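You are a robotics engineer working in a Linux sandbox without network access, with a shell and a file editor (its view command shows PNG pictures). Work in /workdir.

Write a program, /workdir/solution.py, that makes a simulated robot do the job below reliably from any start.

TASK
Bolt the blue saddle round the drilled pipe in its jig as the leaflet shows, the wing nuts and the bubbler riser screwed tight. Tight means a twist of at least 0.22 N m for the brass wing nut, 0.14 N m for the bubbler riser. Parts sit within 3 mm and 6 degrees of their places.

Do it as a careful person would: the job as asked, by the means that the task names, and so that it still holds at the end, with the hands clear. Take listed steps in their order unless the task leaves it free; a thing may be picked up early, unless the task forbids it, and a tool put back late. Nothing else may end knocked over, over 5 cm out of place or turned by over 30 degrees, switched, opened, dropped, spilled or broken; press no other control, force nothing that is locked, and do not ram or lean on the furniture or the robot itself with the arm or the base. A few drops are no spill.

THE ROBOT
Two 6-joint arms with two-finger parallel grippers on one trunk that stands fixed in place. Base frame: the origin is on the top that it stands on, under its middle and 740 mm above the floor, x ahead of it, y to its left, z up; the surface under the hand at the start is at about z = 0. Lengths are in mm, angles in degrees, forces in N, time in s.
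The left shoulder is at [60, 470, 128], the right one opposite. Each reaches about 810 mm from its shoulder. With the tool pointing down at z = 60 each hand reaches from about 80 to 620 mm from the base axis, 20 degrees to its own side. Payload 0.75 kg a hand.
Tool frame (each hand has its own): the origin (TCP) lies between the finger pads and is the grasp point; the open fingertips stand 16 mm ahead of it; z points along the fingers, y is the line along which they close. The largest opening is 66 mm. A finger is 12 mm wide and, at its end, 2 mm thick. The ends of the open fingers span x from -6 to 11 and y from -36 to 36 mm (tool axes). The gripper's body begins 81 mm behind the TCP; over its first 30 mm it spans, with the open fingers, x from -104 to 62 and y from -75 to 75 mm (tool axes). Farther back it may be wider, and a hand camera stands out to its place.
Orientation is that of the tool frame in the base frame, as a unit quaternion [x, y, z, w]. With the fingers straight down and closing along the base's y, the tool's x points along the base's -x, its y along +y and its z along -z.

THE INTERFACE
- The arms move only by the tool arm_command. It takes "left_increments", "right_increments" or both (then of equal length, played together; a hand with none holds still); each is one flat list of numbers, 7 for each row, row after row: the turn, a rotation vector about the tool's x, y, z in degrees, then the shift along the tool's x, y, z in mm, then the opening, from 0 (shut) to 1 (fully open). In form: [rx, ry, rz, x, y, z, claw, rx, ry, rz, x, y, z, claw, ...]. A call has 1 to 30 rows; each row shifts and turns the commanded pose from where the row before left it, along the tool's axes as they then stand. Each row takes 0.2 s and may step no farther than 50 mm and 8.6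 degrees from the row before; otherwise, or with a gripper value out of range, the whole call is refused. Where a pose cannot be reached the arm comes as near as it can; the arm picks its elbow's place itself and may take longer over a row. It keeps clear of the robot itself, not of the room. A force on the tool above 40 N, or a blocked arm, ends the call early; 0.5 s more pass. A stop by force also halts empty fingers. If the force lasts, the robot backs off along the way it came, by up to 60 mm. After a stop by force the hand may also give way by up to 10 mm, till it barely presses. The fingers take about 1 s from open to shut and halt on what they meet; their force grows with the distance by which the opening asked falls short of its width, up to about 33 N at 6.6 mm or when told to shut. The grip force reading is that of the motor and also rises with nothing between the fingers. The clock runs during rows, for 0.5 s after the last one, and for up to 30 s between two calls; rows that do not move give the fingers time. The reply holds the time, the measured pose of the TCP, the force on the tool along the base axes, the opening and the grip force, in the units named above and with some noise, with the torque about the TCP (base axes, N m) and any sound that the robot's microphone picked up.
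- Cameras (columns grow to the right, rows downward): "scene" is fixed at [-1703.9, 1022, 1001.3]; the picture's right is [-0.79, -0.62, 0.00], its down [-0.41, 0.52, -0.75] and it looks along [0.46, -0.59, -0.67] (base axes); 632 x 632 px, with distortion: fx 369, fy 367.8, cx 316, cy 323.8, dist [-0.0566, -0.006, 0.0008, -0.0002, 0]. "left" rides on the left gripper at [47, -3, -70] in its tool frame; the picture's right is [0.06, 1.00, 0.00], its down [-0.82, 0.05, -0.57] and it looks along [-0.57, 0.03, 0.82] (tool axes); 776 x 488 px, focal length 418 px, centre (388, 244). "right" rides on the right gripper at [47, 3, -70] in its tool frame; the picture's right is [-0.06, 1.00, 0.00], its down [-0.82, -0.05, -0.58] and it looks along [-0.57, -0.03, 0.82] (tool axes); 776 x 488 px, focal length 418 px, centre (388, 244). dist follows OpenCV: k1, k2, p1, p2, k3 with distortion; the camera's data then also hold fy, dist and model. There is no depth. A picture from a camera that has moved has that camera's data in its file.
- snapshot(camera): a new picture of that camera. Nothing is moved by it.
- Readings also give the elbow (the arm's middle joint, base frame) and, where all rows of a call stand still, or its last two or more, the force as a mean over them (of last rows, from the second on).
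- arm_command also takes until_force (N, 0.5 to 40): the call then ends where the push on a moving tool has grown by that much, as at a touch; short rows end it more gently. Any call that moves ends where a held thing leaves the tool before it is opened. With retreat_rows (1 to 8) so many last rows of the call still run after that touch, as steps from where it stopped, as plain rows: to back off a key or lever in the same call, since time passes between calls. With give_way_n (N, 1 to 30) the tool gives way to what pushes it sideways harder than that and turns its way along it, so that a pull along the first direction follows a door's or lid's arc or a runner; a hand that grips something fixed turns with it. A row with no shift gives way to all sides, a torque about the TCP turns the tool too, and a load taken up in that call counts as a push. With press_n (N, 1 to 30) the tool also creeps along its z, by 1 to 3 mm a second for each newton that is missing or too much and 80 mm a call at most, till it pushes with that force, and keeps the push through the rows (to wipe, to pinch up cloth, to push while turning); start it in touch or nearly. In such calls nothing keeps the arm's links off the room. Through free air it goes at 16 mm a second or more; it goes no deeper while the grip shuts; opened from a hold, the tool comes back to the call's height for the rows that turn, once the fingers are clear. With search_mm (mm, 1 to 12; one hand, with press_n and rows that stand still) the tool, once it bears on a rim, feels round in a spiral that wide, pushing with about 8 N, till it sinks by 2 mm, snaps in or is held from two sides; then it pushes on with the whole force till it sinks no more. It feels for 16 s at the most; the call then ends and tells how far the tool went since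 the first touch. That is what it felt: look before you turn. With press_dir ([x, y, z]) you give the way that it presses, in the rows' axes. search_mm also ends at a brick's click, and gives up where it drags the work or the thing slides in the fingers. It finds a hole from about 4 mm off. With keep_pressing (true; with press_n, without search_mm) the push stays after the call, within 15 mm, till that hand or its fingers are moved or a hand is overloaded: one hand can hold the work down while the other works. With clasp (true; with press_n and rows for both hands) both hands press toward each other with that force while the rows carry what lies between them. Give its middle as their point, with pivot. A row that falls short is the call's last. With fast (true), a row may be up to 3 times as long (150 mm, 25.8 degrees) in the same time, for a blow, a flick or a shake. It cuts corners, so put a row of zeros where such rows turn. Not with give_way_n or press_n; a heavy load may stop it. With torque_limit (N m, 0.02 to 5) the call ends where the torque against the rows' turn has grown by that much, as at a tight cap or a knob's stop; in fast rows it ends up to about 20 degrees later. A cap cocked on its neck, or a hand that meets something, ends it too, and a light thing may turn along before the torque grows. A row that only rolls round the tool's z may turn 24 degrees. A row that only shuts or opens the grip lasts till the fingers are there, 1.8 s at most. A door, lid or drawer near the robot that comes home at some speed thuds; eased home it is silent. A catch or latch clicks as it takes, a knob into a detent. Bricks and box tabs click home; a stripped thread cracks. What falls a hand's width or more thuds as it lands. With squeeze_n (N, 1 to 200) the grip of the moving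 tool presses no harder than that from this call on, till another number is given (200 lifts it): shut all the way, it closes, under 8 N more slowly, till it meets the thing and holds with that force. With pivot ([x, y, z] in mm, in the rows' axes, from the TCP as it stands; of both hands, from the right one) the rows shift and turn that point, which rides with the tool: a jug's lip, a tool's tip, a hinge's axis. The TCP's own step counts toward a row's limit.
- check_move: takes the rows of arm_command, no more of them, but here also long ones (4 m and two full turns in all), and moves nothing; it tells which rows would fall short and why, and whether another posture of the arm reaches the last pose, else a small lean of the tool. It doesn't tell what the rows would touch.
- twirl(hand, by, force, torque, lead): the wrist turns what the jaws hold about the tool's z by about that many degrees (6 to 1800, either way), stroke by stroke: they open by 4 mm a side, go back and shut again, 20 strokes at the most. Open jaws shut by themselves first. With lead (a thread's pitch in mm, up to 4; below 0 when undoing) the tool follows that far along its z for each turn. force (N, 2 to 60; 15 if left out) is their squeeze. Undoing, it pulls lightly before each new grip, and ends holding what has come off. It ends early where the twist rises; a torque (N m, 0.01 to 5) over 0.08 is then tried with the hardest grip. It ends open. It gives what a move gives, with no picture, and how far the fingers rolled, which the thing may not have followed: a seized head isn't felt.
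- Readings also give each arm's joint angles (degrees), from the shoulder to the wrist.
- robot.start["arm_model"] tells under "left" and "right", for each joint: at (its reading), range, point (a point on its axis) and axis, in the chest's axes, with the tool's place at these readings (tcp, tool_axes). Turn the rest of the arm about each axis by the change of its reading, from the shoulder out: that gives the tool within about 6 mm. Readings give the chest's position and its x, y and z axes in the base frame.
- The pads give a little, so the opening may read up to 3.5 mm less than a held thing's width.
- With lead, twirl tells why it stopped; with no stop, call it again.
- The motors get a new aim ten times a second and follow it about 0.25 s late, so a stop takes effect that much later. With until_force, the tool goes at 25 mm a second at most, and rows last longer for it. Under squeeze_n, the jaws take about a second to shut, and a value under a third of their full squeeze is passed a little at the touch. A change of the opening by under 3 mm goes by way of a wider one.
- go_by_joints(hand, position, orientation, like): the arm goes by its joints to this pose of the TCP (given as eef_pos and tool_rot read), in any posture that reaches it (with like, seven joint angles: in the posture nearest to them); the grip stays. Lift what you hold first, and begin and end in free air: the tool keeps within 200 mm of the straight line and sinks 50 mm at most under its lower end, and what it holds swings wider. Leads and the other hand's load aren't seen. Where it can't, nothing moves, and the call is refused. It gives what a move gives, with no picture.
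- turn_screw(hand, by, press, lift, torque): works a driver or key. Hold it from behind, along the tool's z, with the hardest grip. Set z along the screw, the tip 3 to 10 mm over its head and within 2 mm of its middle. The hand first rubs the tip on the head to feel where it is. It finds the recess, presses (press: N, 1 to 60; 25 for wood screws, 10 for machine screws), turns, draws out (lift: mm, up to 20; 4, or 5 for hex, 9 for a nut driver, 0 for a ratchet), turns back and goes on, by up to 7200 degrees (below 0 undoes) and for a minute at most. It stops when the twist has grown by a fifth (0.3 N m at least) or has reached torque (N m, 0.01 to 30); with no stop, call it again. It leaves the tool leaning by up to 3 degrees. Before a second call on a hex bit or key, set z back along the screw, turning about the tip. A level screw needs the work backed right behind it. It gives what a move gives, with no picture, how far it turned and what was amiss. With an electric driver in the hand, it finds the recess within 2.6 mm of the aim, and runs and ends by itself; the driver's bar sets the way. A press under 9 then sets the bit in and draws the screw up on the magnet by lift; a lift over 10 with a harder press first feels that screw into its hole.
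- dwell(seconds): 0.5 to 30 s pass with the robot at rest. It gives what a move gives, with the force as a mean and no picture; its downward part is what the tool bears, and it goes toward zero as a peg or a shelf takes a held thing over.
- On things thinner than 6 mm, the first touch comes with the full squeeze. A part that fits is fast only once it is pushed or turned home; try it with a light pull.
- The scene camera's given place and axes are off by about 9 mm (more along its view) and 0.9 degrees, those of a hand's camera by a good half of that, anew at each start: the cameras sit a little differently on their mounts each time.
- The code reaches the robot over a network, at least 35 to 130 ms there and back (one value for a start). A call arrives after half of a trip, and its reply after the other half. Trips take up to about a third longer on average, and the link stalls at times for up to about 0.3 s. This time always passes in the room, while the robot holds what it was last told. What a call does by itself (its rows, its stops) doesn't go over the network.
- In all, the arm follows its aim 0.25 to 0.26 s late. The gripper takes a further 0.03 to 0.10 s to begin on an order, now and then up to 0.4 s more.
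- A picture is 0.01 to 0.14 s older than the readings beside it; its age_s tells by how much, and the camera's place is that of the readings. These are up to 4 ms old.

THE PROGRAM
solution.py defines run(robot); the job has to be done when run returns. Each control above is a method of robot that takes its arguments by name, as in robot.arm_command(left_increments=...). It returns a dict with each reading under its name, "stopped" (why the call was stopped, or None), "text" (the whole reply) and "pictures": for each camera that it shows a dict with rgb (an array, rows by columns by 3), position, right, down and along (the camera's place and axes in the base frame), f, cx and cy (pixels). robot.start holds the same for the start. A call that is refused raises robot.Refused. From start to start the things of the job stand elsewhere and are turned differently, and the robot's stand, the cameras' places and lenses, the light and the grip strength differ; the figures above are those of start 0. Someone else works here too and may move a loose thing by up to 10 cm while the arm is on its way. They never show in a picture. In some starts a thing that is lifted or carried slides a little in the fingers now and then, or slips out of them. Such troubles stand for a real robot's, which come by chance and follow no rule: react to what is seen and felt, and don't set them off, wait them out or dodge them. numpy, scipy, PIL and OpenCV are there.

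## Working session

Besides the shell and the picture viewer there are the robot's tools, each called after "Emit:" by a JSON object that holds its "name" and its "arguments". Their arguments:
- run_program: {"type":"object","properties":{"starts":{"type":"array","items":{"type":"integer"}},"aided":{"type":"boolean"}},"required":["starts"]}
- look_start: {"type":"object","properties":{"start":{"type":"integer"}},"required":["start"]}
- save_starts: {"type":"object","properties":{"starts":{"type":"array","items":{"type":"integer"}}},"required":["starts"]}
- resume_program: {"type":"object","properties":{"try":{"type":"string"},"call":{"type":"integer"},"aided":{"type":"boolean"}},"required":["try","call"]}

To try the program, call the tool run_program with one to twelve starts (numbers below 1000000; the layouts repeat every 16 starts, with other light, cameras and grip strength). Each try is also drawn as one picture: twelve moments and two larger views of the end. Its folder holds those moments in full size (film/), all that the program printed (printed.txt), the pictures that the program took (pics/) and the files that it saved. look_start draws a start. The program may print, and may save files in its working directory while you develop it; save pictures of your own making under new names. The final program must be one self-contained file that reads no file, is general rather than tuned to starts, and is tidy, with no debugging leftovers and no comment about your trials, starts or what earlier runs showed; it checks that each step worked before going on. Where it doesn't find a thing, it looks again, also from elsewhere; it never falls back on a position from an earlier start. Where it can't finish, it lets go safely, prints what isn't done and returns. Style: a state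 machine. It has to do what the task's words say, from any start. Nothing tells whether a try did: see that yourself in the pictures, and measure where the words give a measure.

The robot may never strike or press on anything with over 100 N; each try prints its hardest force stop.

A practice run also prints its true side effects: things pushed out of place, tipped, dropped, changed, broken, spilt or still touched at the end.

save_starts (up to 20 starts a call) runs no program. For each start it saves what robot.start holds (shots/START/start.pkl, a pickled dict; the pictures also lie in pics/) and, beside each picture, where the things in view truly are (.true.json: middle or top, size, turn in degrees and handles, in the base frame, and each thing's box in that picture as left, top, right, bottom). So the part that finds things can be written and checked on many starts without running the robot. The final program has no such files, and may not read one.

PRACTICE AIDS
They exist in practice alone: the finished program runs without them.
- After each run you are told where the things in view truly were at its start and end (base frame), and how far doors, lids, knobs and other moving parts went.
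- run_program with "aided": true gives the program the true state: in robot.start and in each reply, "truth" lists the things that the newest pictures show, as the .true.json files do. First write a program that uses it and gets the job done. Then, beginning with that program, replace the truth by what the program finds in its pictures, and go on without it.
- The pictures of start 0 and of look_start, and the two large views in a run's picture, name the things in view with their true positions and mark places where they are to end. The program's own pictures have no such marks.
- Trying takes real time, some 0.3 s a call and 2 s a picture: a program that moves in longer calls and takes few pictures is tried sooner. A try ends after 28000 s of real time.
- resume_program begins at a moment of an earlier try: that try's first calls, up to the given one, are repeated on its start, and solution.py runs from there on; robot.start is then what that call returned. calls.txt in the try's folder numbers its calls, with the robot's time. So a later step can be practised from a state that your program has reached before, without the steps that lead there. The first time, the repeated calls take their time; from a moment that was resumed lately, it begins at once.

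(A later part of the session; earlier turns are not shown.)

View /workdir/v/a.png

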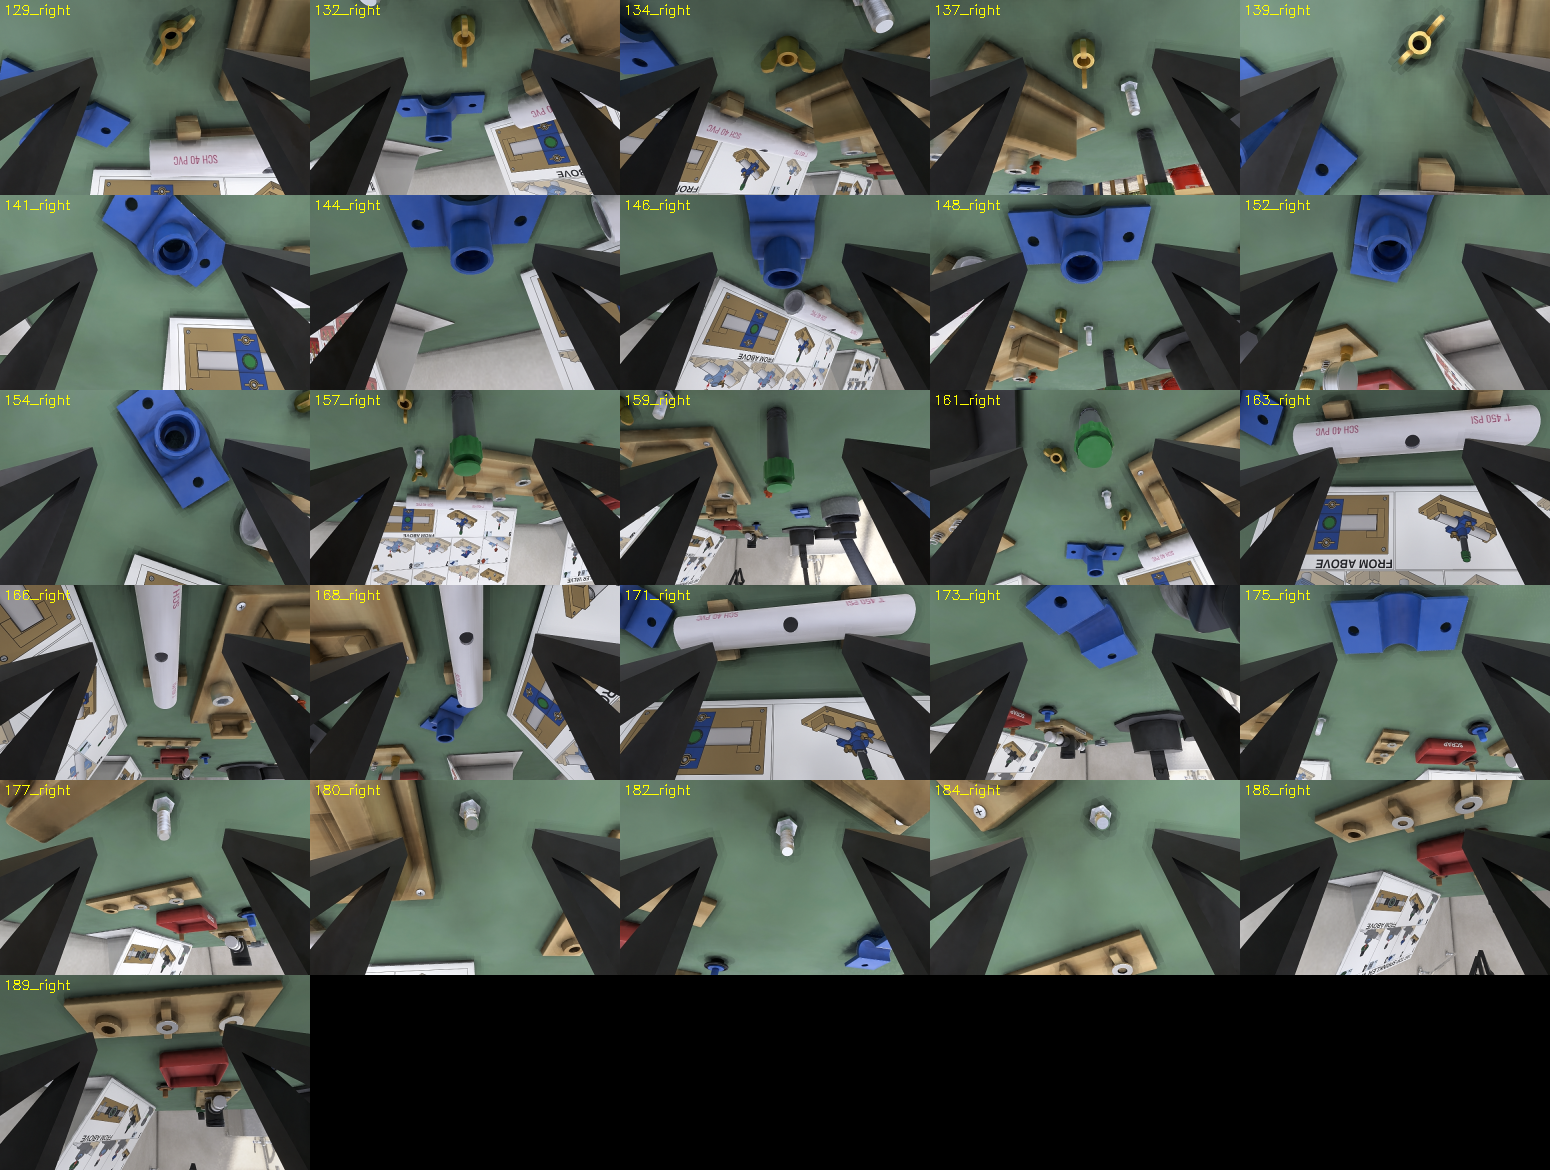

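```bash
cd /workdir && ls -la . src dev runs && wc -l src/*.py dev/*.py
```

```text
.:
total 76
drwxr-xr-x  9 agent agent  4096 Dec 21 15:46 .
drwxr-xr-x 22 root  root   4096 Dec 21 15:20 ..
drwxr-xr-x  2 agent agent  4096 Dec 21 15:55 dev
drwxr-xr-x  2 agent agent  4096 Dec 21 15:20 pics
drwxr-xr-x  9 agent agent  4096 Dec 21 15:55 runs
drwxr-xr-x 18 agent agent  4096 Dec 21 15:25 shots
-rw-r--r--  1 agent agent 34947 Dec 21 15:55 solution.py
drwxr-xr-x  2 agent agent  4096 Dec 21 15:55 src
drwxr-xr-x  3 agent agent  4096 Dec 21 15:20 start0
drwxr-xr-x  2 agent agent  4096 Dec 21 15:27 v

dev:
total 96
drwxr-xr-x 2 agent agent 4096 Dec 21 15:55 .
drwxr-xr-x 9 agent agent 4096 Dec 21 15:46 ..
-rw-r--r-- 1 agent agent 2575 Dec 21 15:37 base0.py
-rw-r--r-- 1 agent agent  359 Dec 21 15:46 build.py
-rw-r--r-- 1 agent agent 2267 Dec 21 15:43 cal0.py
-rw-r--r-- 1 agent agent  736 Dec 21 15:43 cal_start1.pkl
-rw-r--r-- 1 agent agent 1094 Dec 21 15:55 common.py
-rw-r--r-- 1 agent agent  878 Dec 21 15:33 data.py
-rw-r--r-- 1 agent agent 1044 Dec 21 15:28 kin0.py
-rw-r--r-- 1 agent agent 2984 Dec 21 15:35 lib.py
-rw-r--r-- 1 agent agent  860 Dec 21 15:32 sheet.py
-rw-r--r-- 1 agent agent 1882 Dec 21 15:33 t1.py
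-rw-r--r-- 1 agent agent 2244 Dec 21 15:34 t2.py
-rw-r--r-- 1 agent agent  563 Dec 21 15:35 t3.py
-rw-r--r-- 1 agent agent 1894 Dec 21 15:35 t4.py
-rw-r--r-- 1 agent agent  686 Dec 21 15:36 t5.py
-rw-r--r-- 1 agent agent  585 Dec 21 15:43 t6.py
-rw-r--r-- 1 agent agent  943 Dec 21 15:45 t7.py
-rw-r--r-- 1 agent agent 1372 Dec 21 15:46 t8.py
-rw-r--r-- 1 agent agent 1403 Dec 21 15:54 t9.py
-rw-r--r-- 1 agent agent 1075 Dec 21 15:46 wrap.py
-rw-r--r-- 1 agent agent 1194 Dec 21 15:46 x1.py
-rw-r--r-- 1 agent agent 1167 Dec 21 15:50 x2.py
-rw-r--r-- 1 agent agent 1103 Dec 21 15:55 x3.py

runs:
total 36
drwxr-xr-x 9 agent agent 4096 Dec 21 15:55 .
drwxr-xr-x 9 agent agent 4096 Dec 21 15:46 ..
drwxr-xr-x 3 agent agent 4096 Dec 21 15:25 002_start1
drwxr-xr-x 4 agent agent 4096 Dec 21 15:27 003_start1
drwxr-xr-x 4 agent agent 4096 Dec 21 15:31 004_start1
drwxr-xr-x 4 agent agent 4096 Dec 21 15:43 005_start1
drwxr-xr-x 4 agent agent 4096 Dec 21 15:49 006_start9
drwxr-xr-x 4 agent agent 4096 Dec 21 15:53 007_start9
drwxr-xr-x 4 agent agent 4096 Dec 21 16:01 008_start11

src:
total 56
drwxr-xr-x 2 agent agent 4096 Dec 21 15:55 .
drwxr-xr-x 9 agent agent 4096 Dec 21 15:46 ..
-rw-r--r-- 1 agent agent 1783 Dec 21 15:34 a_geom.py
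-rw-r--r-- 1 agent agent 3106 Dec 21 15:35 b_mesh.py
-rw-r--r-- 1 agent agent 9078 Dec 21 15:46 c_view.py
-rw-r--r-- 1 agent agent 1464 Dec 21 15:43 d_kin.py
-rw-r--r-- 1 agent agent 8688 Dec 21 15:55 e_arm.py
-rw-r--r-- 1 agent agent 1079 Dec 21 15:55 f_models.py
-rw-r--r-- 1 agent agent 6461 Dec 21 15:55 g_calib.py
   76 src/a_geom.py
   68 src/b_mesh.py
  171 src/c_view.py
   26 src/d_kin.py
  178 src/e_arm.py
   21 src/f_models.py
  120 src/g_calib.py
   51 dev/base0.py
    9 dev/build.py
   31 dev/cal0.py
   19 dev/common.py
   16 dev/data.py
   21 dev/kin0.py
   49 dev/lib.py
   15 dev/sheet.py
   21 dev/t1.py
   32 dev/t2.py
   12 dev/t3.py
   30 dev/t4.py
   12 dev/t5.py
   14 dev/t6.py
   16 dev/t7.py
   25 dev/t8.py
   23 dev/t9.py
   24 dev/wrap.py
   16 dev/x1.py
   17 dev/x2.py
   12 dev/x3.py
 1125 total
```

```bash
cd /workdir && cat src/a_geom.py src/b_mesh.py src/c_view.py
```

```text
import cv2
import numpy as np
from scipy.spatial.transform import Rotation


# ---------------------------------------------------------------- geometry (mm, degrees)

def turn(vector):
    return cv2.Rodrigues(np.radians(np.asarray(vector, float)))[0]


def turn_of(matrix):
    return Rotation.from_matrix(matrix[:3, :3]).as_rotvec(degrees=True)


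def pose(x=0.0, y=0.0, z=0.0, rx=0.0, ry=0.0, rz=0.0):
    """A shift with a turn given as a rotation vector."""
    out = np.eye(4)
    out[:3, :3] = turn([rx, ry, rz])
    out[:3, 3] = x, y, z
    return out


def frame(position, axes):
    out = np.eye(4)
    out[:3, :3] = axes[:3, :3]
    out[:3, 3] = position
    return out


def inv(t):
    return frame(-t[:3, :3].T @ t[:3, 3], t[:3, :3].T)


def apply(t, points):
    return np.asarray(points, float) @ t[:3, :3].T + t[:3, 3]


def six(t):
    return np.r_[t[:3, 3], turn_of(t)]


def nudged(t, step):
    """t shifted and turned about its own origin, along the axes of its parent."""
    return frame(t[:3, 3] + step[:3], turn(step[3:6]) @ t[:3, :3])


def gap(a, b):
    """The step with which nudged() takes b to a."""
    return np.r_[a[:3, 3] - b[:3, 3], turn_of(a[:3, :3] @ b[:3, :3].T)]


def yaw_of(t):
    return np.degrees(np.arctan2(t[1, 0] - t[0, 1], t[0, 0] + t[1, 1]))


def lean_of(t):
    return np.degrees(np.arccos(np.clip(t[2, 2], -1, 1)))


def wrap(angle, period=360.0):
    return (angle + period / 2) % period - period / 2


def norm(v):
    return np.linalg.norm(v, axis=-1)


def unit(v):
    return v / np.maximum(norm(v), 1e-9)[..., None]


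def slopes(function, x, step=1e-3):
    """A function's value and its Jacobian."""
    value = function(x)
    return value, np.stack([(function(x + d) - value) / step for d in step * np.eye(len(x))], -1)
# ---------------------------------------------------------------- shapes

class Solid:
    """A skin over rings of points. The rings run anticlockwise about the way in which they advance."""

    def __init__(self, rings, trust=1.0, lines=None):
        rings = np.asarray(rings, float)
        self.rings = np.concatenate([0 * rings[:1] + rings[0].mean(0), rings, 0 * rings[:1] + rings[-1].mean(0)])
        self.trust = trust
        self.lines = lines or {}

    def moved(self, t):
        return Solid(apply(t, self.rings[1:-1]), self.trust, self.lines)


def circle(radius, z, n=36):
    a = np.arange(n) * 2 * np.pi / n
    return np.c_[radius * np.cos(a), radius * np.sin(a), np.full(n, float(z))]


def hexagon(flats, z, n=36):
    """Corners on the x axis."""
    a = np.arange(n) * 360 / n
    return circle(flats / 2 / np.cos(np.radians(wrap(a + 30, 60))), z, n)


def lathe(profile, n=36, **how):
    return Solid([circle(r, z, n) for r, z in profile], **how)


def block(x0, x1, y0, y1, z0, z1, **how):
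    (x0, x1), (y0, y1) = sorted((x0, x1)), sorted((y0, y1))
    return Solid([[(x0, y0, z), (x1, y0, z), (x1, y1, z), (x0, y1, z)] for z in (z0, z1)], **how)


class Mesh:
    """Triangles that hide things, and edges that may show in a picture."""

    def __init__(self, solids):
        points, quads, ends, sides, trust, drawn = [], [], [], [], [], []
        first_point = first_quad = 0
        for solid in solids:
            m, n = solid.rings.shape[:2]
            at = first_point + np.arange(m * n).reshape(m, n)
            on = np.roll(at, -1, 1)
            quad = first_quad + np.arange((m - 1) * n).reshape(m - 1, n)
            points.append(solid.rings.reshape(-1, 3))
            quads.append(np.stack([at[:-1], on[:-1], on[1:], at[1:]], -1).reshape(-1, 4))
            ends += [np.stack([at[1:-1], on[1:-1]], -1), np.stack([at[1:-2], at[2:-1]], -1)]
            sides += [np.stack([quad[:-1], quad[1:]], -1), np.stack([quad, np.roll(quad, 1, 1)], -1)[1:-1]]
            trust += [np.repeat([solid.lines.get(i, solid.trust) for i in range(m - 2)], n),
                      np.full((m - 3) * n, solid.trust)]
            drawn += [np.repeat([i in solid.lines for i in range(m - 2)], n), np.zeros((m - 3) * n, bool)]
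            first_point += m * n
            first_quad += (m - 1) * n
        self.points, self.quads = np.concatenate(points), np.concatenate(quads)
        corner = self.points[self.quads]
        self.normals = unit(np.cross(corner[:, 2] - corner[:, 0], corner[:, 3] - corner[:, 1]))
        self.middles = corner.mean(1)
        ends, sides = (np.concatenate([a.reshape(-1, 2) for a in group]) for group in (ends, sides))
        trust, drawn = np.concatenate(trust), np.concatenate(drawn)
        fold = (self.normals[sides[:, 0]] * self.normals[sides[:, 1]]).sum(1)
        keep = (trust > 0) & (drawn | (fold < 0.9999))
        self.ends, self.sides, self.trust = ends[keep], sides[keep], trust[keep]
        self.crease = (drawn | (fold < 0.87))[keep]

    def facing(self, eye):
        return ((eye - self.middles) * self.normals).sum(1) > 0
# ---------------------------------------------------------------- pictures and edge fitting

OPPONENT = np.array([[0.35, 0.45, 0.20], [1.10, -1.10, 0.0], [-0.45, -0.45, 0.90]], np.float32)


class Picture:
    """One picture of a hand camera; 'blind' marks the pixels that the fingers cover."""

    def __init__(self, data):
        self.rgb = np.ascontiguousarray(data["rgb"][..., :3])
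        self.height, self.width = self.rgb.shape[:2]
        self.f = float(data["f"])
        self.centre = np.array([data["cx"], data["cy"]], float) - 0.5
        self.smooth = cv2.GaussianBlur(self.rgb.astype(np.float32), (0, 0), 0.7)
        self.colour = self.smooth @ OPPONENT.T
        self.set_blind(np.zeros((self.height, self.width), bool))

    def set_blind(self, mask):
        self.blind, self._bins = mask, {}

    def project(self, points):
        return points[..., :2] / np.maximum(points[..., 2:], 1.0) * self.f + self.centre

    def ray(self, pixel):
        pixel = np.asarray(pixel, float)
        return np.concatenate([(pixel - self.centre) / self.f, np.ones(pixel.shape[:-1] + (1,))], -1)

    def look_up(self, image, pixels):
        u = np.clip(np.rint(pixels[..., 0]), 0, self.width - 1).astype(int)
        v = np.clip(np.rint(pixels[..., 1]), 0, self.height - 1).astype(int)
        return image[v, u]

    def shows(self, pixels, margin=3):
        inside = ((pixels >= margin) & (pixels < [self.width - margin, self.height - margin])).all(-1)
        return inside & ~self.look_up(self.blind, pixels)

    def edge_bins(self, spread):
        """For eight directions, how clearly an edge runs across that direction, from 0 to 1."""
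        if spread not in self._bins:
            tone = np.log(self.smooth + 30) @ (OPPONENT * np.float32([[0.6], [1.0], [1.0]])).T
            tone = cv2.GaussianBlur(tone, (0, 0), 0.45 * spread)
            dx, dy = cv2.Sobel(tone, -1, 1, 0) / 8, cv2.Sobel(tone, -1, 0, 1) / 8
            xx, xy, yy = (dx * dx).sum(2), (dx * dy).sum(2), (dy * dy).sum(2)
            power = xx + yy + (0.05 / (0.8 + 0.45 * spread)) ** 2
            bins = [((xx - yy) * np.cos(a) + 2 * xy * np.sin(a)) / power for a in np.arange(8) * np.pi / 4]
            bins = np.maximum(np.stack(bins, -1), -0.3).astype(np.float32)
            bins[self.blind] = 0
            bins[[0, -1]] = bins[:, [0, -1]] = 0
            self._bins[spread] = bins
        return self._bins[spread]

    def edge_score(self, pixels, normals, weights, spread):
        """Mean edge clarity under outlines; the leading axes of pixels run over the outlines."""
        which = np.rint(np.arctan2(normals[..., 1], normals[..., 0]) * 8 / np.pi).astype(int) % 8
        u = np.clip(np.rint(pixels[..., 0]), 0, self.width - 1).astype(int)
        v = np.clip(np.rint(pixels[..., 1]), 0, self.height - 1).astype(int)
        return self.edge_bins(spread)[v, u, which] @ weights / max(weights.sum(), 1e-9)

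    def edges_near(self, pixels, normals, reach):
        """For each point, the offset along its normal of the likeliest edge, and that edge's clarity."""
        steps = np.arange(-2 * reach - 1.5, 2 * reach + 1.6, 0.5)
        line = pixels[:, None] + steps[None, :, None] * normals[:, None]
        along = normals[:, None, ::-1] * [1, -1]
        profile = sum(cv2.remap(self.colour, (line + k * along).astype(np.float32), None, cv2.INTER_LINEAR,
                                borderMode=cv2.BORDER_REPLICATE) for k in (-1, 0, 1)) / 3
        slope = norm(profile[:, 2:] - profile[:, :-2])
        before, here, after = slope[:, :-2], slope[:, 1:-1], slope[:, 2:]
        peak = (here >= before) & (here > after) & self.shows(line[:, 2:-2], 2)
        offset = steps[2:-2] + 0.25 * np.clip((before - after) / np.minimum(before - 2 * here + after, -1e-6), -1, 1)
        merit = peak * here / (here + 15) * np.exp(-0.5 * (offset / reach) ** 2)
        best = np.arange(len(pixels)), merit.argmax(1)
        return offset[best], (merit[best] > 0) * here[best] ** 2 / (here[best] ** 2 + 36)


def hidden(points, bodies):
    """Which points (camera frame) lie behind the bodies, given as (mesh, pose in the camera frame)."""
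    covered = np.zeros(len(points), bool)
    if not len(points):
        return covered
    rays = np.c_[points[:, :2] / points[:, 2:], np.ones(len(points))].astype(np.float32)
    for mesh, t in bodies:
        quads = apply(t, mesh.points)[mesh.quads[mesh.facing(inv(t)[:3, 3])]]
        quads = quads[(quads[..., 2] > 5).all(1)]
        flat = quads[..., :2] / quads[..., 2:]
        quads = quads[((flat.max(1) > rays[:, :2].min(0)) & (flat.min(1) < rays[:, :2].max(0))).all(1)]
        faces = np.concatenate([quads[:, [0, 1, 2]], quads[:, [0, 2, 3]]])
        faces = faces[np.abs(np.linalg.det(faces)) > 1e-3]
        if len(faces):
            shares = (rays @ np.linalg.inv(faces).astype(np.float32).transpose(1, 2, 0).reshape(3, -1))
            a, b, c = np.split(shares, 3, axis=1)
            nearer = (a + b + c) * (points[:, 2:] - 0.7).astype(np.float32) > 1
            covered |= ((np.minimum(np.minimum(a, b), c) >= 0) & nearer).any(1)
    return covered


class Outline:
    """Points on those edges of a mesh that a picture should show."""

    def __init__(self, picture, mesh, t, others=(), spacing=4.0):
        front = mesh.facing(inv(t)[:3, 3])[mesh.sides]
        rim = front[:, 0] != front[:, 1]
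        edges = np.flatnonzero(rim | (mesh.crease & front[:, 0]))
        ends = apply(t, mesh.points[mesh.ends[edges]])
        length = norm(picture.project(ends[:, 1]) - picture.project(ends[:, 0])) * (ends[..., 2] > 15).all(1)
        run = np.r_[0, np.cumsum(np.minimum(length, 1500))]
        marks = np.arange(spacing / 2, run[-1], spacing)
        at = np.searchsorted(run, marks) - 1
        share = ((marks - run[at]) / np.diff(run)[at])[:, None]
        seen = ends[at, 0] * (1 - share) + ends[at, 1] * share
        keep = picture.shows(picture.project(seen))
        keep[keep] = ~hidden(seen[keep], [(mesh, t), *others])
        self.edges, self.share = edges[at[keep]], share[keep]
        a, b = mesh.points[mesh.ends[self.edges]].transpose(1, 0, 2)
        self.points, self.ways = a + (b - a) * self.share, unit(b - a)
        self.weights = mesh.trust[self.edges] * np.where(rim[self.edges], 1.0, 0.7)
        self.picture = picture

    def place(self, t):
        """Pixels and normals with the mesh at pose t, or at a stack of poses."""
        axes = np.swapaxes(t[..., :3, :3], -1, -2)
        points = self.points @ axes + t[..., None, :3, 3]
        pixels = self.picture.project(points)
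        way = unit(self.picture.project(points + 0.1 * self.ways @ axes) - pixels)
        return pixels, way[..., ::-1] * [1, -1]

    def score(self, t, spread=1.5):
        return self.picture.edge_score(*self.place(t), self.weights, spread)


class Fit:
    """Gauss-Newton fit of parameters x to the edges in pictures.

    layout(x) lists (picture, mesh, pose in the camera frame, fitted); a mesh that is not fitted only hides.
    """

    def __init__(self, layout, x, mean, information, reaches=(4, 2.5, 1.5, 1.0, 1.0), spacing=4.0):
        x = np.array(x, float)
        for reach in reaches:
            items = layout(x)
            found = []
            for i, (picture, mesh, t, fitted) in enumerate(items):
                if fitted:
                    others = [(m, u) for k, (p, m, u, _) in enumerate(items) if p is picture and k != i]
                    outline = Outline(picture, mesh, t, others, spacing)
                    if len(outline.points):
                        pixels, normals = outline.place(t)
                        offset, clarity = picture.edges_near(pixels, normals, reach)
                        found.append((i, outline, normals, (pixels * normals).sum(1) + offset, clarity))
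            self.x, self.information, self.support, self.seen = x, 0 * information, {}, {}
            if not found:
                return

            def misses(y):
                at = layout(y)
                return np.concatenate([(o.picture.project(apply(at[i][2], o.points)) * n).sum(1) - aim
                                       for i, o, n, aim, _ in found])

            miss, jacobian = slopes(misses, x)
            weight = np.concatenate([o.weights * clarity for _, o, _, _, clarity in found]) * spacing / 4
            step = np.zeros(len(x))
            for _ in range(4):
                robust = weight / (1 + ((miss + jacobian @ step) / (0.55 * reach)) ** 2)
                own = jacobian.T @ (jacobian * robust[:, None])
                step = np.linalg.solve(own + information, information @ (mean - x) - jacobian.T @ (robust * miss))
            x = x + step
            close = np.abs(miss + jacobian @ step) < 1.0
            for i, outline, _, _, clarity in found:
                hit, close = close[:len(clarity)], close[len(clarity):]
                self.seen[i] = outline.weights.sum() * spacing
                self.support[i] = (outline.weights * clarity * hit).sum() / outline.weights.sum()
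            self.x, self.information = x, own
```

```bash
cd /workdir && cat src/d_kin.py src/e_arm.py src/f_models.py src/g_calib.py
```

```text
# ---------------------------------------------------------------- the right arm's kinematics

SHOULDER = np.array([60.0, -470.0, 128.0])
UPPER_ARM, FOREARM, HAND = np.array([60.0, 0.0, 300.0]), 300.0, 200.0
JOINT_LOW = np.array([-175.0, -104.0, 2.0, -175.0, -105.0, -175.0])
JOINT_HIGH = np.array([175.0, 70.0, 178.0, 175.0, 126.0, 175.0])
CAMERA_MOUNT = pose(47.3, 2.8, -69.95, -26.88, -28.45, 90.24)


def forward(q):
    return (pose(*SHOULDER, rz=q[0]) @ pose(ry=q[1]) @ pose(*UPPER_ARM, ry=q[2]) @ pose(z=FOREARM, rz=q[3])
            @ pose(ry=q[4]) @ pose(z=HAND, rz=q[5]))


def joints_for(tool):
    """Elbow-up joint angles for a tool pose; beyond its reach, those of the stretched arm."""
    wrist = tool[:3, 3] - HAND * tool[:3, 2] - SHOULDER
    upper, span = norm(UPPER_ARM), norm(wrist)
    swing = np.degrees(np.arctan2(wrist[1], wrist[0]))
    dip = np.degrees(np.arctan2(norm(wrist[:2]), wrist[2]))
    at_shoulder, at_wrist = (np.degrees(np.arccos(np.clip((a * a + span * span - b * b) / (2 * a * span), -1, 1)))
                             for a, b in ((upper, FOREARM), (FOREARM, upper)))
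    lift = dip - at_shoulder - np.degrees(np.arctan2(UPPER_ARM[0], UPPER_ARM[2]))
    rest = (turn([0, 0, swing]) @ turn([0, dip + at_wrist, 0])).T @ tool[:3, :3]
    return np.r_[swing, lift, dip + at_wrist - lift, np.degrees(
        [np.arctan2(rest[1, 2], rest[0, 2]), np.arccos(np.clip(rest[2, 2], -1, 1)), np.arctan2(rest[2, 1], -rest[2, 0])])]
# ---------------------------------------------------------------- the arm

FULL_OPENING = 66.0
DOWN = np.diag([-1.0, 1.0, -1.0, 1.0])


class Trouble(Exception):
    """A step did not work out."""


def finger_solids(opening):
    """Both fingers in the tool frame: the tapered blades first, then their knuckles."""
    blades, knuckles = [], []
    for side in (-1, 1):
        rings = []
        for z, back, front, thick in ((-42.0, -11.1, 22.6, 28.3), (15.1, -0.5, 9.05, 1.75)):
            y0, y1 = sorted(side * (opening / 2 + y) for y in (-0.2, thick))
            rings.append([(back, y0, z), (front, y0, z), (front, y1, z), (back, y1, z)])
        blades.append(Solid(rings, lines={0: 0.0}))
        knuckles.append(block(-11, 25.5, side * opening / 2, side * (opening / 2 + 45), -55, -42, trust=0))
    return blades + knuckles


class Arm:
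    """The right arm. Poses given to it and taken from it are true ones: the calibration is applied here.

    The joints stick, so each is commanded past its goal by a lead that depends on the way it moves.
    """

    def __init__(self, robot):
        self.robot = robot
        self.offsets, self.mount = np.zeros(6), CAMERA_MOUNT
        camera = self.camera_as_read(robot.start["pictures"]["right"])
        self.bias = (camera @ inv(CAMERA_MOUNT))[:3, 3] - robot.start["right_eef_pos"]
        self.take(robot.start)
        self.command, self.claw = self.read, self.opening
        self.learned = np.zeros((2, 6))

    @staticmethod
    def camera_as_read(data):
        u, _, v = np.linalg.svd(np.array([data["right"], data["down"], data["along"]], float).T)
        return frame(data["position"], u @ v)

    def take(self, reply):
        self.reply = reply
        self.read = frame(self.bias + reply["right_eef_pos"], Rotation.from_quat(reply["right_tool_rot"]).as_matrix())
        self.opening = reply["right_opening"]

    @property
    def q(self):
        return joints_for(self.read) + self.offsets

    @property
    def tool(self):
        return forward(self.q)

    def look(self):
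        data = self.robot.snapshot(camera="right")["pictures"]["right"]
        self.read = self.camera_as_read(data) @ inv(CAMERA_MOUNT)
        return self.develop(data, self.opening)

    def develop(self, data, opening):
        picture = Picture(data)
        picture.q_read = joints_for(self.camera_as_read(data) @ inv(CAMERA_MOUNT))
        picture.opening = opening
        self.register(picture)
        return picture

    def register(self, picture, margin=4):
        """Give the picture its true pose and mark what the fingers cover."""
        picture.tool = forward(picture.q_read + self.offsets)
        picture.camera = picture.tool @ self.mount
        picture.view = inv(picture.camera)
        mask = np.zeros(picture.blind.shape, np.uint8)
        for solid in finger_solids(picture.opening):
            corners = picture.project(apply(inv(self.mount), solid.rings.reshape(-1, 3)))
            cv2.fillConvexPoly(mask, cv2.convexHull(np.rint(corners).astype(np.int32)), 1)
        picture.set_blind(cv2.dilate(mask, cv2.getStructuringElement(cv2.MORPH_ELLIPSE, (2 * margin + 1,) * 2)) > 0)

    def lead(self, q, way):
        reach = (306 * np.sin(np.radians(q[1] + 11.3)) + FOREARM * np.sin(np.radians(q[1] + q[2]))) / 100
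        rising = np.array([0.2, 0.0, 0.2, 0.05, 0.05, 0.2]) + self.learned[1]
        falling = np.array([-0.2, min(-0.4, 0.6 - 0.45 * reach), -0.65, -0.05, -0.05, -0.2]) + self.learned[0]
        return np.where(way > 0, rising, falling)

    def path(self, start, goal, step, swing):
        """Evenly spaced poses up to goal; the roll goes the way that stays within the wrist's range."""
        axis = np.cross(start[:3, 2], goal[:3, 2])
        tip = np.degrees(np.arctan2(norm(axis), start[:3, 2] @ goal[:3, 2])) * unit(axis)
        roll = yaw_of((turn(tip) @ start[:3, :3]).T @ goal[:3, :3])
        wrist = joints_for(goal)[5] - joints_for(start)[5]
        roll = wrist + wrap(roll - wrist)
        shift = goal[:3, 3] - start[:3, 3]
        count = max(1, int(np.ceil(max(norm(shift) / step, np.hypot(norm(tip), roll) / swing))))
        return [frame(start[:3, 3] + k * shift, turn(k * tip) @ start[:3, :3] @ turn([0, 0, k * roll]))
                for k in np.arange(1, count + 1) / count]

    def send(self, commands, claw=None, hold=0, **options):
        """Play commanded poses, given as they would be read."""
        self.claw = self.claw if claw is None else claw
        grip = float(np.clip(self.claw / FULL_OPENING, 0, 1))
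        longer = 3 if options.get("fast") else 1
        rows = []
        for command in commands:
            step = six(inv(self.command) @ command)
            pieces = int(max(norm(step[:3]) / 49.0, norm(step[3:]) / 8.4) / longer) + 1
            for k in range(pieces, 0, -1):
                step = six(inv(self.command) @ command) / k
                step = np.r_[step[:3].round(1), step[3:].round(2)]
                rows.append([*step[3:], *step[:3], grip])
                self.command = self.command @ pose(*step)
        rows += [[0.0] * 6 + [grip]] * hold
        for first in range(0, len(rows), 30):
            self.take(self.robot.arm_command(
                right_increments=[float(v) for row in rows[first:first + 30] for v in row], **options))
            if self.reply["stopped"] or "out of reach" in self.reply["text"]:
                self.command = self.read
                return False
        return True

    def follow(self, poses, claw=None, hold=0, learn=True, slack=0.12, **options):
        """Go through true poses, leading each joint by its friction."""
        at, aim = self.q, joints_for(self.command) + self.offsets
        way, turned_at, commands = np.zeros(6), at, []
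        for target in poses:
            q = joints_for(target)
            moving = np.abs(q - at) > slack
            turned_at = np.where(moving & (np.sign(q - at) != way), at, turned_at)
            way, at = np.where(moving, np.sign(q - at), way), np.where(moving, q, at)
            aim = np.where(moving, q + self.lead(q, way), aim)
            commands.append(forward(np.clip(aim - self.offsets, JOINT_LOW + 0.5, JOINT_HIGH - 0.5)))
        done = self.send(commands, claw, hold, **options)
        if done and learn:
            for j in np.flatnonzero(np.abs(at - turned_at) > 0.6):
                miss = np.clip(at[j] - self.q[j], -0.6, 0.6)
                self.learned[:, j] += miss * np.where([way[j] < 0, way[j] > 0], 0.5, 0.15)
            self.learned = np.clip(self.learned, -1.2, 1.2)
        return done

    def move(self, *goals, step=40.0, swing=7.5, **how):
        poses, start = [], self.tool
        for goal in goals:
            poses += self.path(start, goal, step, swing)
            start = goal
        return self.follow(poses, **how)

    def settle(self, goal, point=(0, 0, 0), within=0.35, height=1.0, tries=10):
        """Creep with the three big joints until a point of the tool stands where the goal has it."""
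        wanted = apply(goal, point)
        for _ in range(tries):
            q = self.q
            at, jacobian = slopes(lambda big: apply(forward(np.r_[big, q[3:]]), point), q[:3])
            miss = wanted - at
            if norm(miss[:2]) < within and abs(miss[2]) < height:
                return True
            miss[2] *= abs(miss[2]) > 0.6 * height
            weight = np.array([1, 1, 0.4])
            change = np.linalg.solve((jacobian.T * weight ** 2) @ jacobian + np.eye(3), jacobian.T @ (weight ** 2 * miss))
            way = np.r_[np.sign(change), 0, 0, 0]
            aim = joints_for(self.command) + self.offsets
            edge = q + self.lead(q, way) - 0.12 * way
            for j in np.flatnonzero(np.abs(change) * norm(jacobian.T * weight) > 0.5 * within):
                aim[j] = way[j] * (max(way[j] * aim[j], way[j] * edge[j]) + np.clip(0.8 * abs(change[j]), 0.05, 1.0))
            target = forward(aim - self.offsets)
            if not self.send([nudged(self.command, 0.7 * gap(target, self.command)), target]):
                break
        return False

    def resync(self):
        """Make the commanded pose known again after the robot has changed it. For free air only."""
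        aim = forward(joints_for(self.read) + (self.lead(self.q, 1) + self.lead(self.q, -1)) / 2)
        try:
            self.take(self.robot.go_by_joints(
                hand="right", position=(aim[:3, 3] - self.bias).tolist(),
                orientation=Rotation.from_matrix(aim[:3, :3]).as_quat().tolist(), like=self.reply["right_joint angles"]))
            self.command = aim
        except self.robot.Refused:
            self.command = self.read
# ---------------------------------------------------------------- the things of the job

POST_X, POST_TOP, BOARD_TOP = 40.0, 38.7, 15.0


def jig_solids():
    """x runs from post to post, y along the pipe."""
    solids = [block(-62.2, 62.2, -125.15, 125.15, 0, BOARD_TOP, lines={0: 0.15})]
    for a in (-1, 1):
        post = [circle(13, BOARD_TOP), circle(13, POST_TOP), hexagon(14.4, POST_TOP), hexagon(14.4, POST_TOP - 5)]
        solids += [Solid(post, trust=0.15, lines={0: 0, 1: 2, 2: 1, 3: 0}).moved(pose(x=a * POST_X)),
                   block(-29.85, 29.85, a * 101.4, a * 115.9, BOARD_TOP, 49.1, trust=0.5, lines={0: 0}),
                   block(-29.85, 29.85, a * 80.1, a * 101.4, BOARD_TOP, 27.6, trust=0.3, lines={0: 0})]
        for b in (-1, 1):
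            solids += [block(b * 17.8, b * 29.85, a * 80.1, a * 101.4, 27.6, 42.9, trust=0.3, lines={0: 0}),
                       lathe([(3.4, BOARD_TOP), (3.4, BOARD_TOP + 0.3)], 12, trust=0, lines={1: 2})
                       .moved(pose(b * 53.5, a * 116.8))]
    return solids


JIG = Mesh(jig_solids())
# ---------------------------------------------------------------- calibration at the jig

def grid(*axes):
    return np.stack(np.meshgrid(*axes, indexing="ij"), -1).reshape(-1, len(axes))


def standing(places):
    """Poses for rows of x, y, z and yaw."""
    out = np.tile(np.eye(4), (len(places), 1, 1))
    c, s = np.cos(np.radians(places[:, 3])), np.sin(np.radians(places[:, 3]))
    out[:, 0, 0], out[:, 0, 1], out[:, 1, 0], out[:, 1, 1], out[:, :3, 3] = c, -s, s, c, places[:, :3]
    return out


def scores(outline, poses, spread):
    return np.concatenate([outline.score(poses[i:i + 2000], spread) for i in range(0, len(poses), 2000)])


def precision(*sigmas):
    return np.diag(1 / np.concatenate([np.atleast_1d(s) for s in sigmas]).astype(float) ** 2)


def viewpoint(target, distance, yaw, pitch=0.0, roll=0.0, off_axis=18.0):
    """The tool pose that shows the target in the free part of the picture, ahead of the fingers."""
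    axes = pose(rz=yaw) @ pose(ry=-pitch) @ pose(rx=roll) @ DOWN
    sight = np.array([-np.sin(np.radians(off_axis)), 0, np.cos(np.radians(off_axis))])
    return frame(np.asarray(target) - axes[:3, :3] @ (distance * sight + CAMERA_MOUNT[:3, 3]), axes)


class Calibration:
    """Joint offsets (5), camera mount (6) and the jig's place (3), from pictures of the jig and the fingers."""

    PRIOR = precision([2.5] * 5, [4] * 3, [0.35] * 3, 100, 100, 30)
    READING_NOISE = np.diag(np.r_[[0.15] * 3, [0.06] * 3] ** 2)

    def __init__(self, arm, jig_place):
        self.arm = arm
        self.x = np.r_[np.zeros(11), jig_place]
        self.mean, self.information = self.x.copy(), self.PRIOR.copy()
        self.covariance = np.linalg.inv(precision([2.5] * 5, [4] * 3, [0.35] * 3, 10, 10, 4))
        self.sightings = []

    @property
    def jig(self):
        return pose(self.x[11], self.x[12], rz=self.x[13])

    @staticmethod
    def jig_in_camera(x, q_read):
        return inv(forward(q_read + np.r_[0, x[:5]]) @ CAMERA_MOUNT @ pose(*x[5:11])) @ pose(x[11], x[12], rz=x[13])

    def see_fingers(self, pictures):
        """The fingertips show where the camera sits on the hand."""
        meshes = [Mesh(finger_solids(p.opening)[:2]) for p in pictures]
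        for picture in pictures:
            blind = np.ones(picture.blind.shape, bool)
            blind[100:290] = False
            picture.set_blind(blind)
        shifts = grid(*[np.arange(-10, 10.1, 1)] * 3)
        views = inv(CAMERA_MOUNT) @ standing(np.c_[-shifts, np.zeros(len(shifts))])
        merit = sum(scores(Outline(p, m, inv(CAMERA_MOUNT), spacing=5), views, 3) for p, m in zip(pictures, meshes))
        start = np.r_[CAMERA_MOUNT[:3, :3].T @ shifts[merit.argmax()], 0, 0, 0]
        fit = Fit(lambda x: [(p, m, inv(CAMERA_MOUNT @ pose(*x)), True) for p, m in zip(pictures, meshes)],
                  start, np.zeros(6), self.PRIOR[5:11, 5:11])
        if min(fit.support.values(), default=0) > 0.3:
            known = np.linalg.inv(np.linalg.inv(0.1 * fit.information + self.PRIOR[5:11, 5:11]) + self.READING_NOISE)
            self.x[5:11] = self.mean[5:11] = fit.x
            self.information[5:11, 5:11], self.covariance[5:11, 5:11] = known, np.linalg.inv(known)
            self.arm.mount = CAMERA_MOUNT @ pose(*fit.x)
        return fit

    def see_jig(self, picture, hiders=()):
        """Take in a picture of the jig; hiders are (mesh, pose in the camera frame). Tells whether it was of use."""
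        expected = self.jig_in_camera(self.x, picture.q_read)
        jacobian = slopes(lambda x: gap(self.jig_in_camera(x, picture.q_read), expected), self.x)[1]
        doubt = jacobian @ self.covariance @ jacobian.T + self.READING_NOISE
        outline = Outline(picture, JIG, expected, hiders, spacing=8)
        if len(outline.points) < 40:
            return False
        start, blur = np.zeros(6), np.sqrt(doubt[0, 0] + doubt[1, 1]) * picture.f / expected[2, 3]
        if blur > 2.5:
            span, twist = min(3 * blur, 60) * expected[2, 3] / picture.f, min(3 * np.sqrt(doubt[5, 5]), 9)
            steps = grid(*[np.linspace(-span, span, 31)] * 2, [0], [0], [0], np.linspace(-twist, twist, 9))
            start = steps[scores(outline, np.array([nudged(expected, s) for s in steps]), 4).argmax()]
        fit = Fit(lambda x: [(picture, JIG, nudged(expected, x), True)] + [(picture, *h, False) for h in hiders],
                  start, np.zeros(6), np.linalg.inv(doubt), (5, 4, 3, 2, 1.5, 1, 1) if blur > 2.5 else (2.5, 1.5, 1, 1))
        self.support = fit.support.get(0, 0)
        if self.support < 0.45 or fit.x @ np.linalg.solve(doubt, fit.x) > 60:
            return False
        own = 0.3 * fit.information + 1e-6 * np.eye(6)
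        unpulled = fit.x + np.linalg.solve(fit.information + 1e-6 * np.eye(6), np.linalg.solve(doubt, fit.x))
        self.sightings.append((picture.q_read, nudged(expected, unpulled),
                               np.linalg.inv(np.linalg.inv(own) + self.READING_NOISE)))
        self.solve()
        self.arm.register(picture)
        return True

    def solve(self):
        for _ in range(2):
            information, pull = self.information.copy(), self.information @ (self.mean - self.x)
            for q_read, seen, known in self.sightings:
                miss, jacobian = slopes(lambda x: gap(self.jig_in_camera(x, q_read), seen), self.x)
                known = known / max(1.0, miss @ known @ miss / 20) if len(self.sightings) > 6 else known
                information += jacobian.T @ known @ jacobian
                pull -= jacobian.T @ known @ miss
            self.covariance = np.linalg.inv(information)
            self.x = self.x + self.covariance @ pull
        self.arm.offsets, self.arm.mount = np.r_[0, self.x[:5]], CAMERA_MOUNT @ pose(*self.x[5:11])


def spot_jig(picture):
    """The likeliest x, y and yaw of the jig in a picture from high up, and how clearly it shows."""
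    sight = picture.camera[:3, :3] @ picture.ray([picture.width / 2, 120])
    middle = picture.camera[:3, 3] - sight * picture.camera[2, 3] / sight[2]
    blind = picture.blind
    picture.set_blind(np.zeros_like(blind))
    outline = Outline(picture, JIG, picture.view @ pose(*middle), spacing=7)
    picture.set_blind(blind)
    places = grid(middle[0] + np.arange(-130, 131, 5), middle[1] + np.arange(-220, 221, 5), [0], np.arange(-32, 33, 4))
    merit = scores(outline, picture.view @ standing(places), 4)
    return places[merit.argmax(), [0, 1, 3]], merit.max()
```

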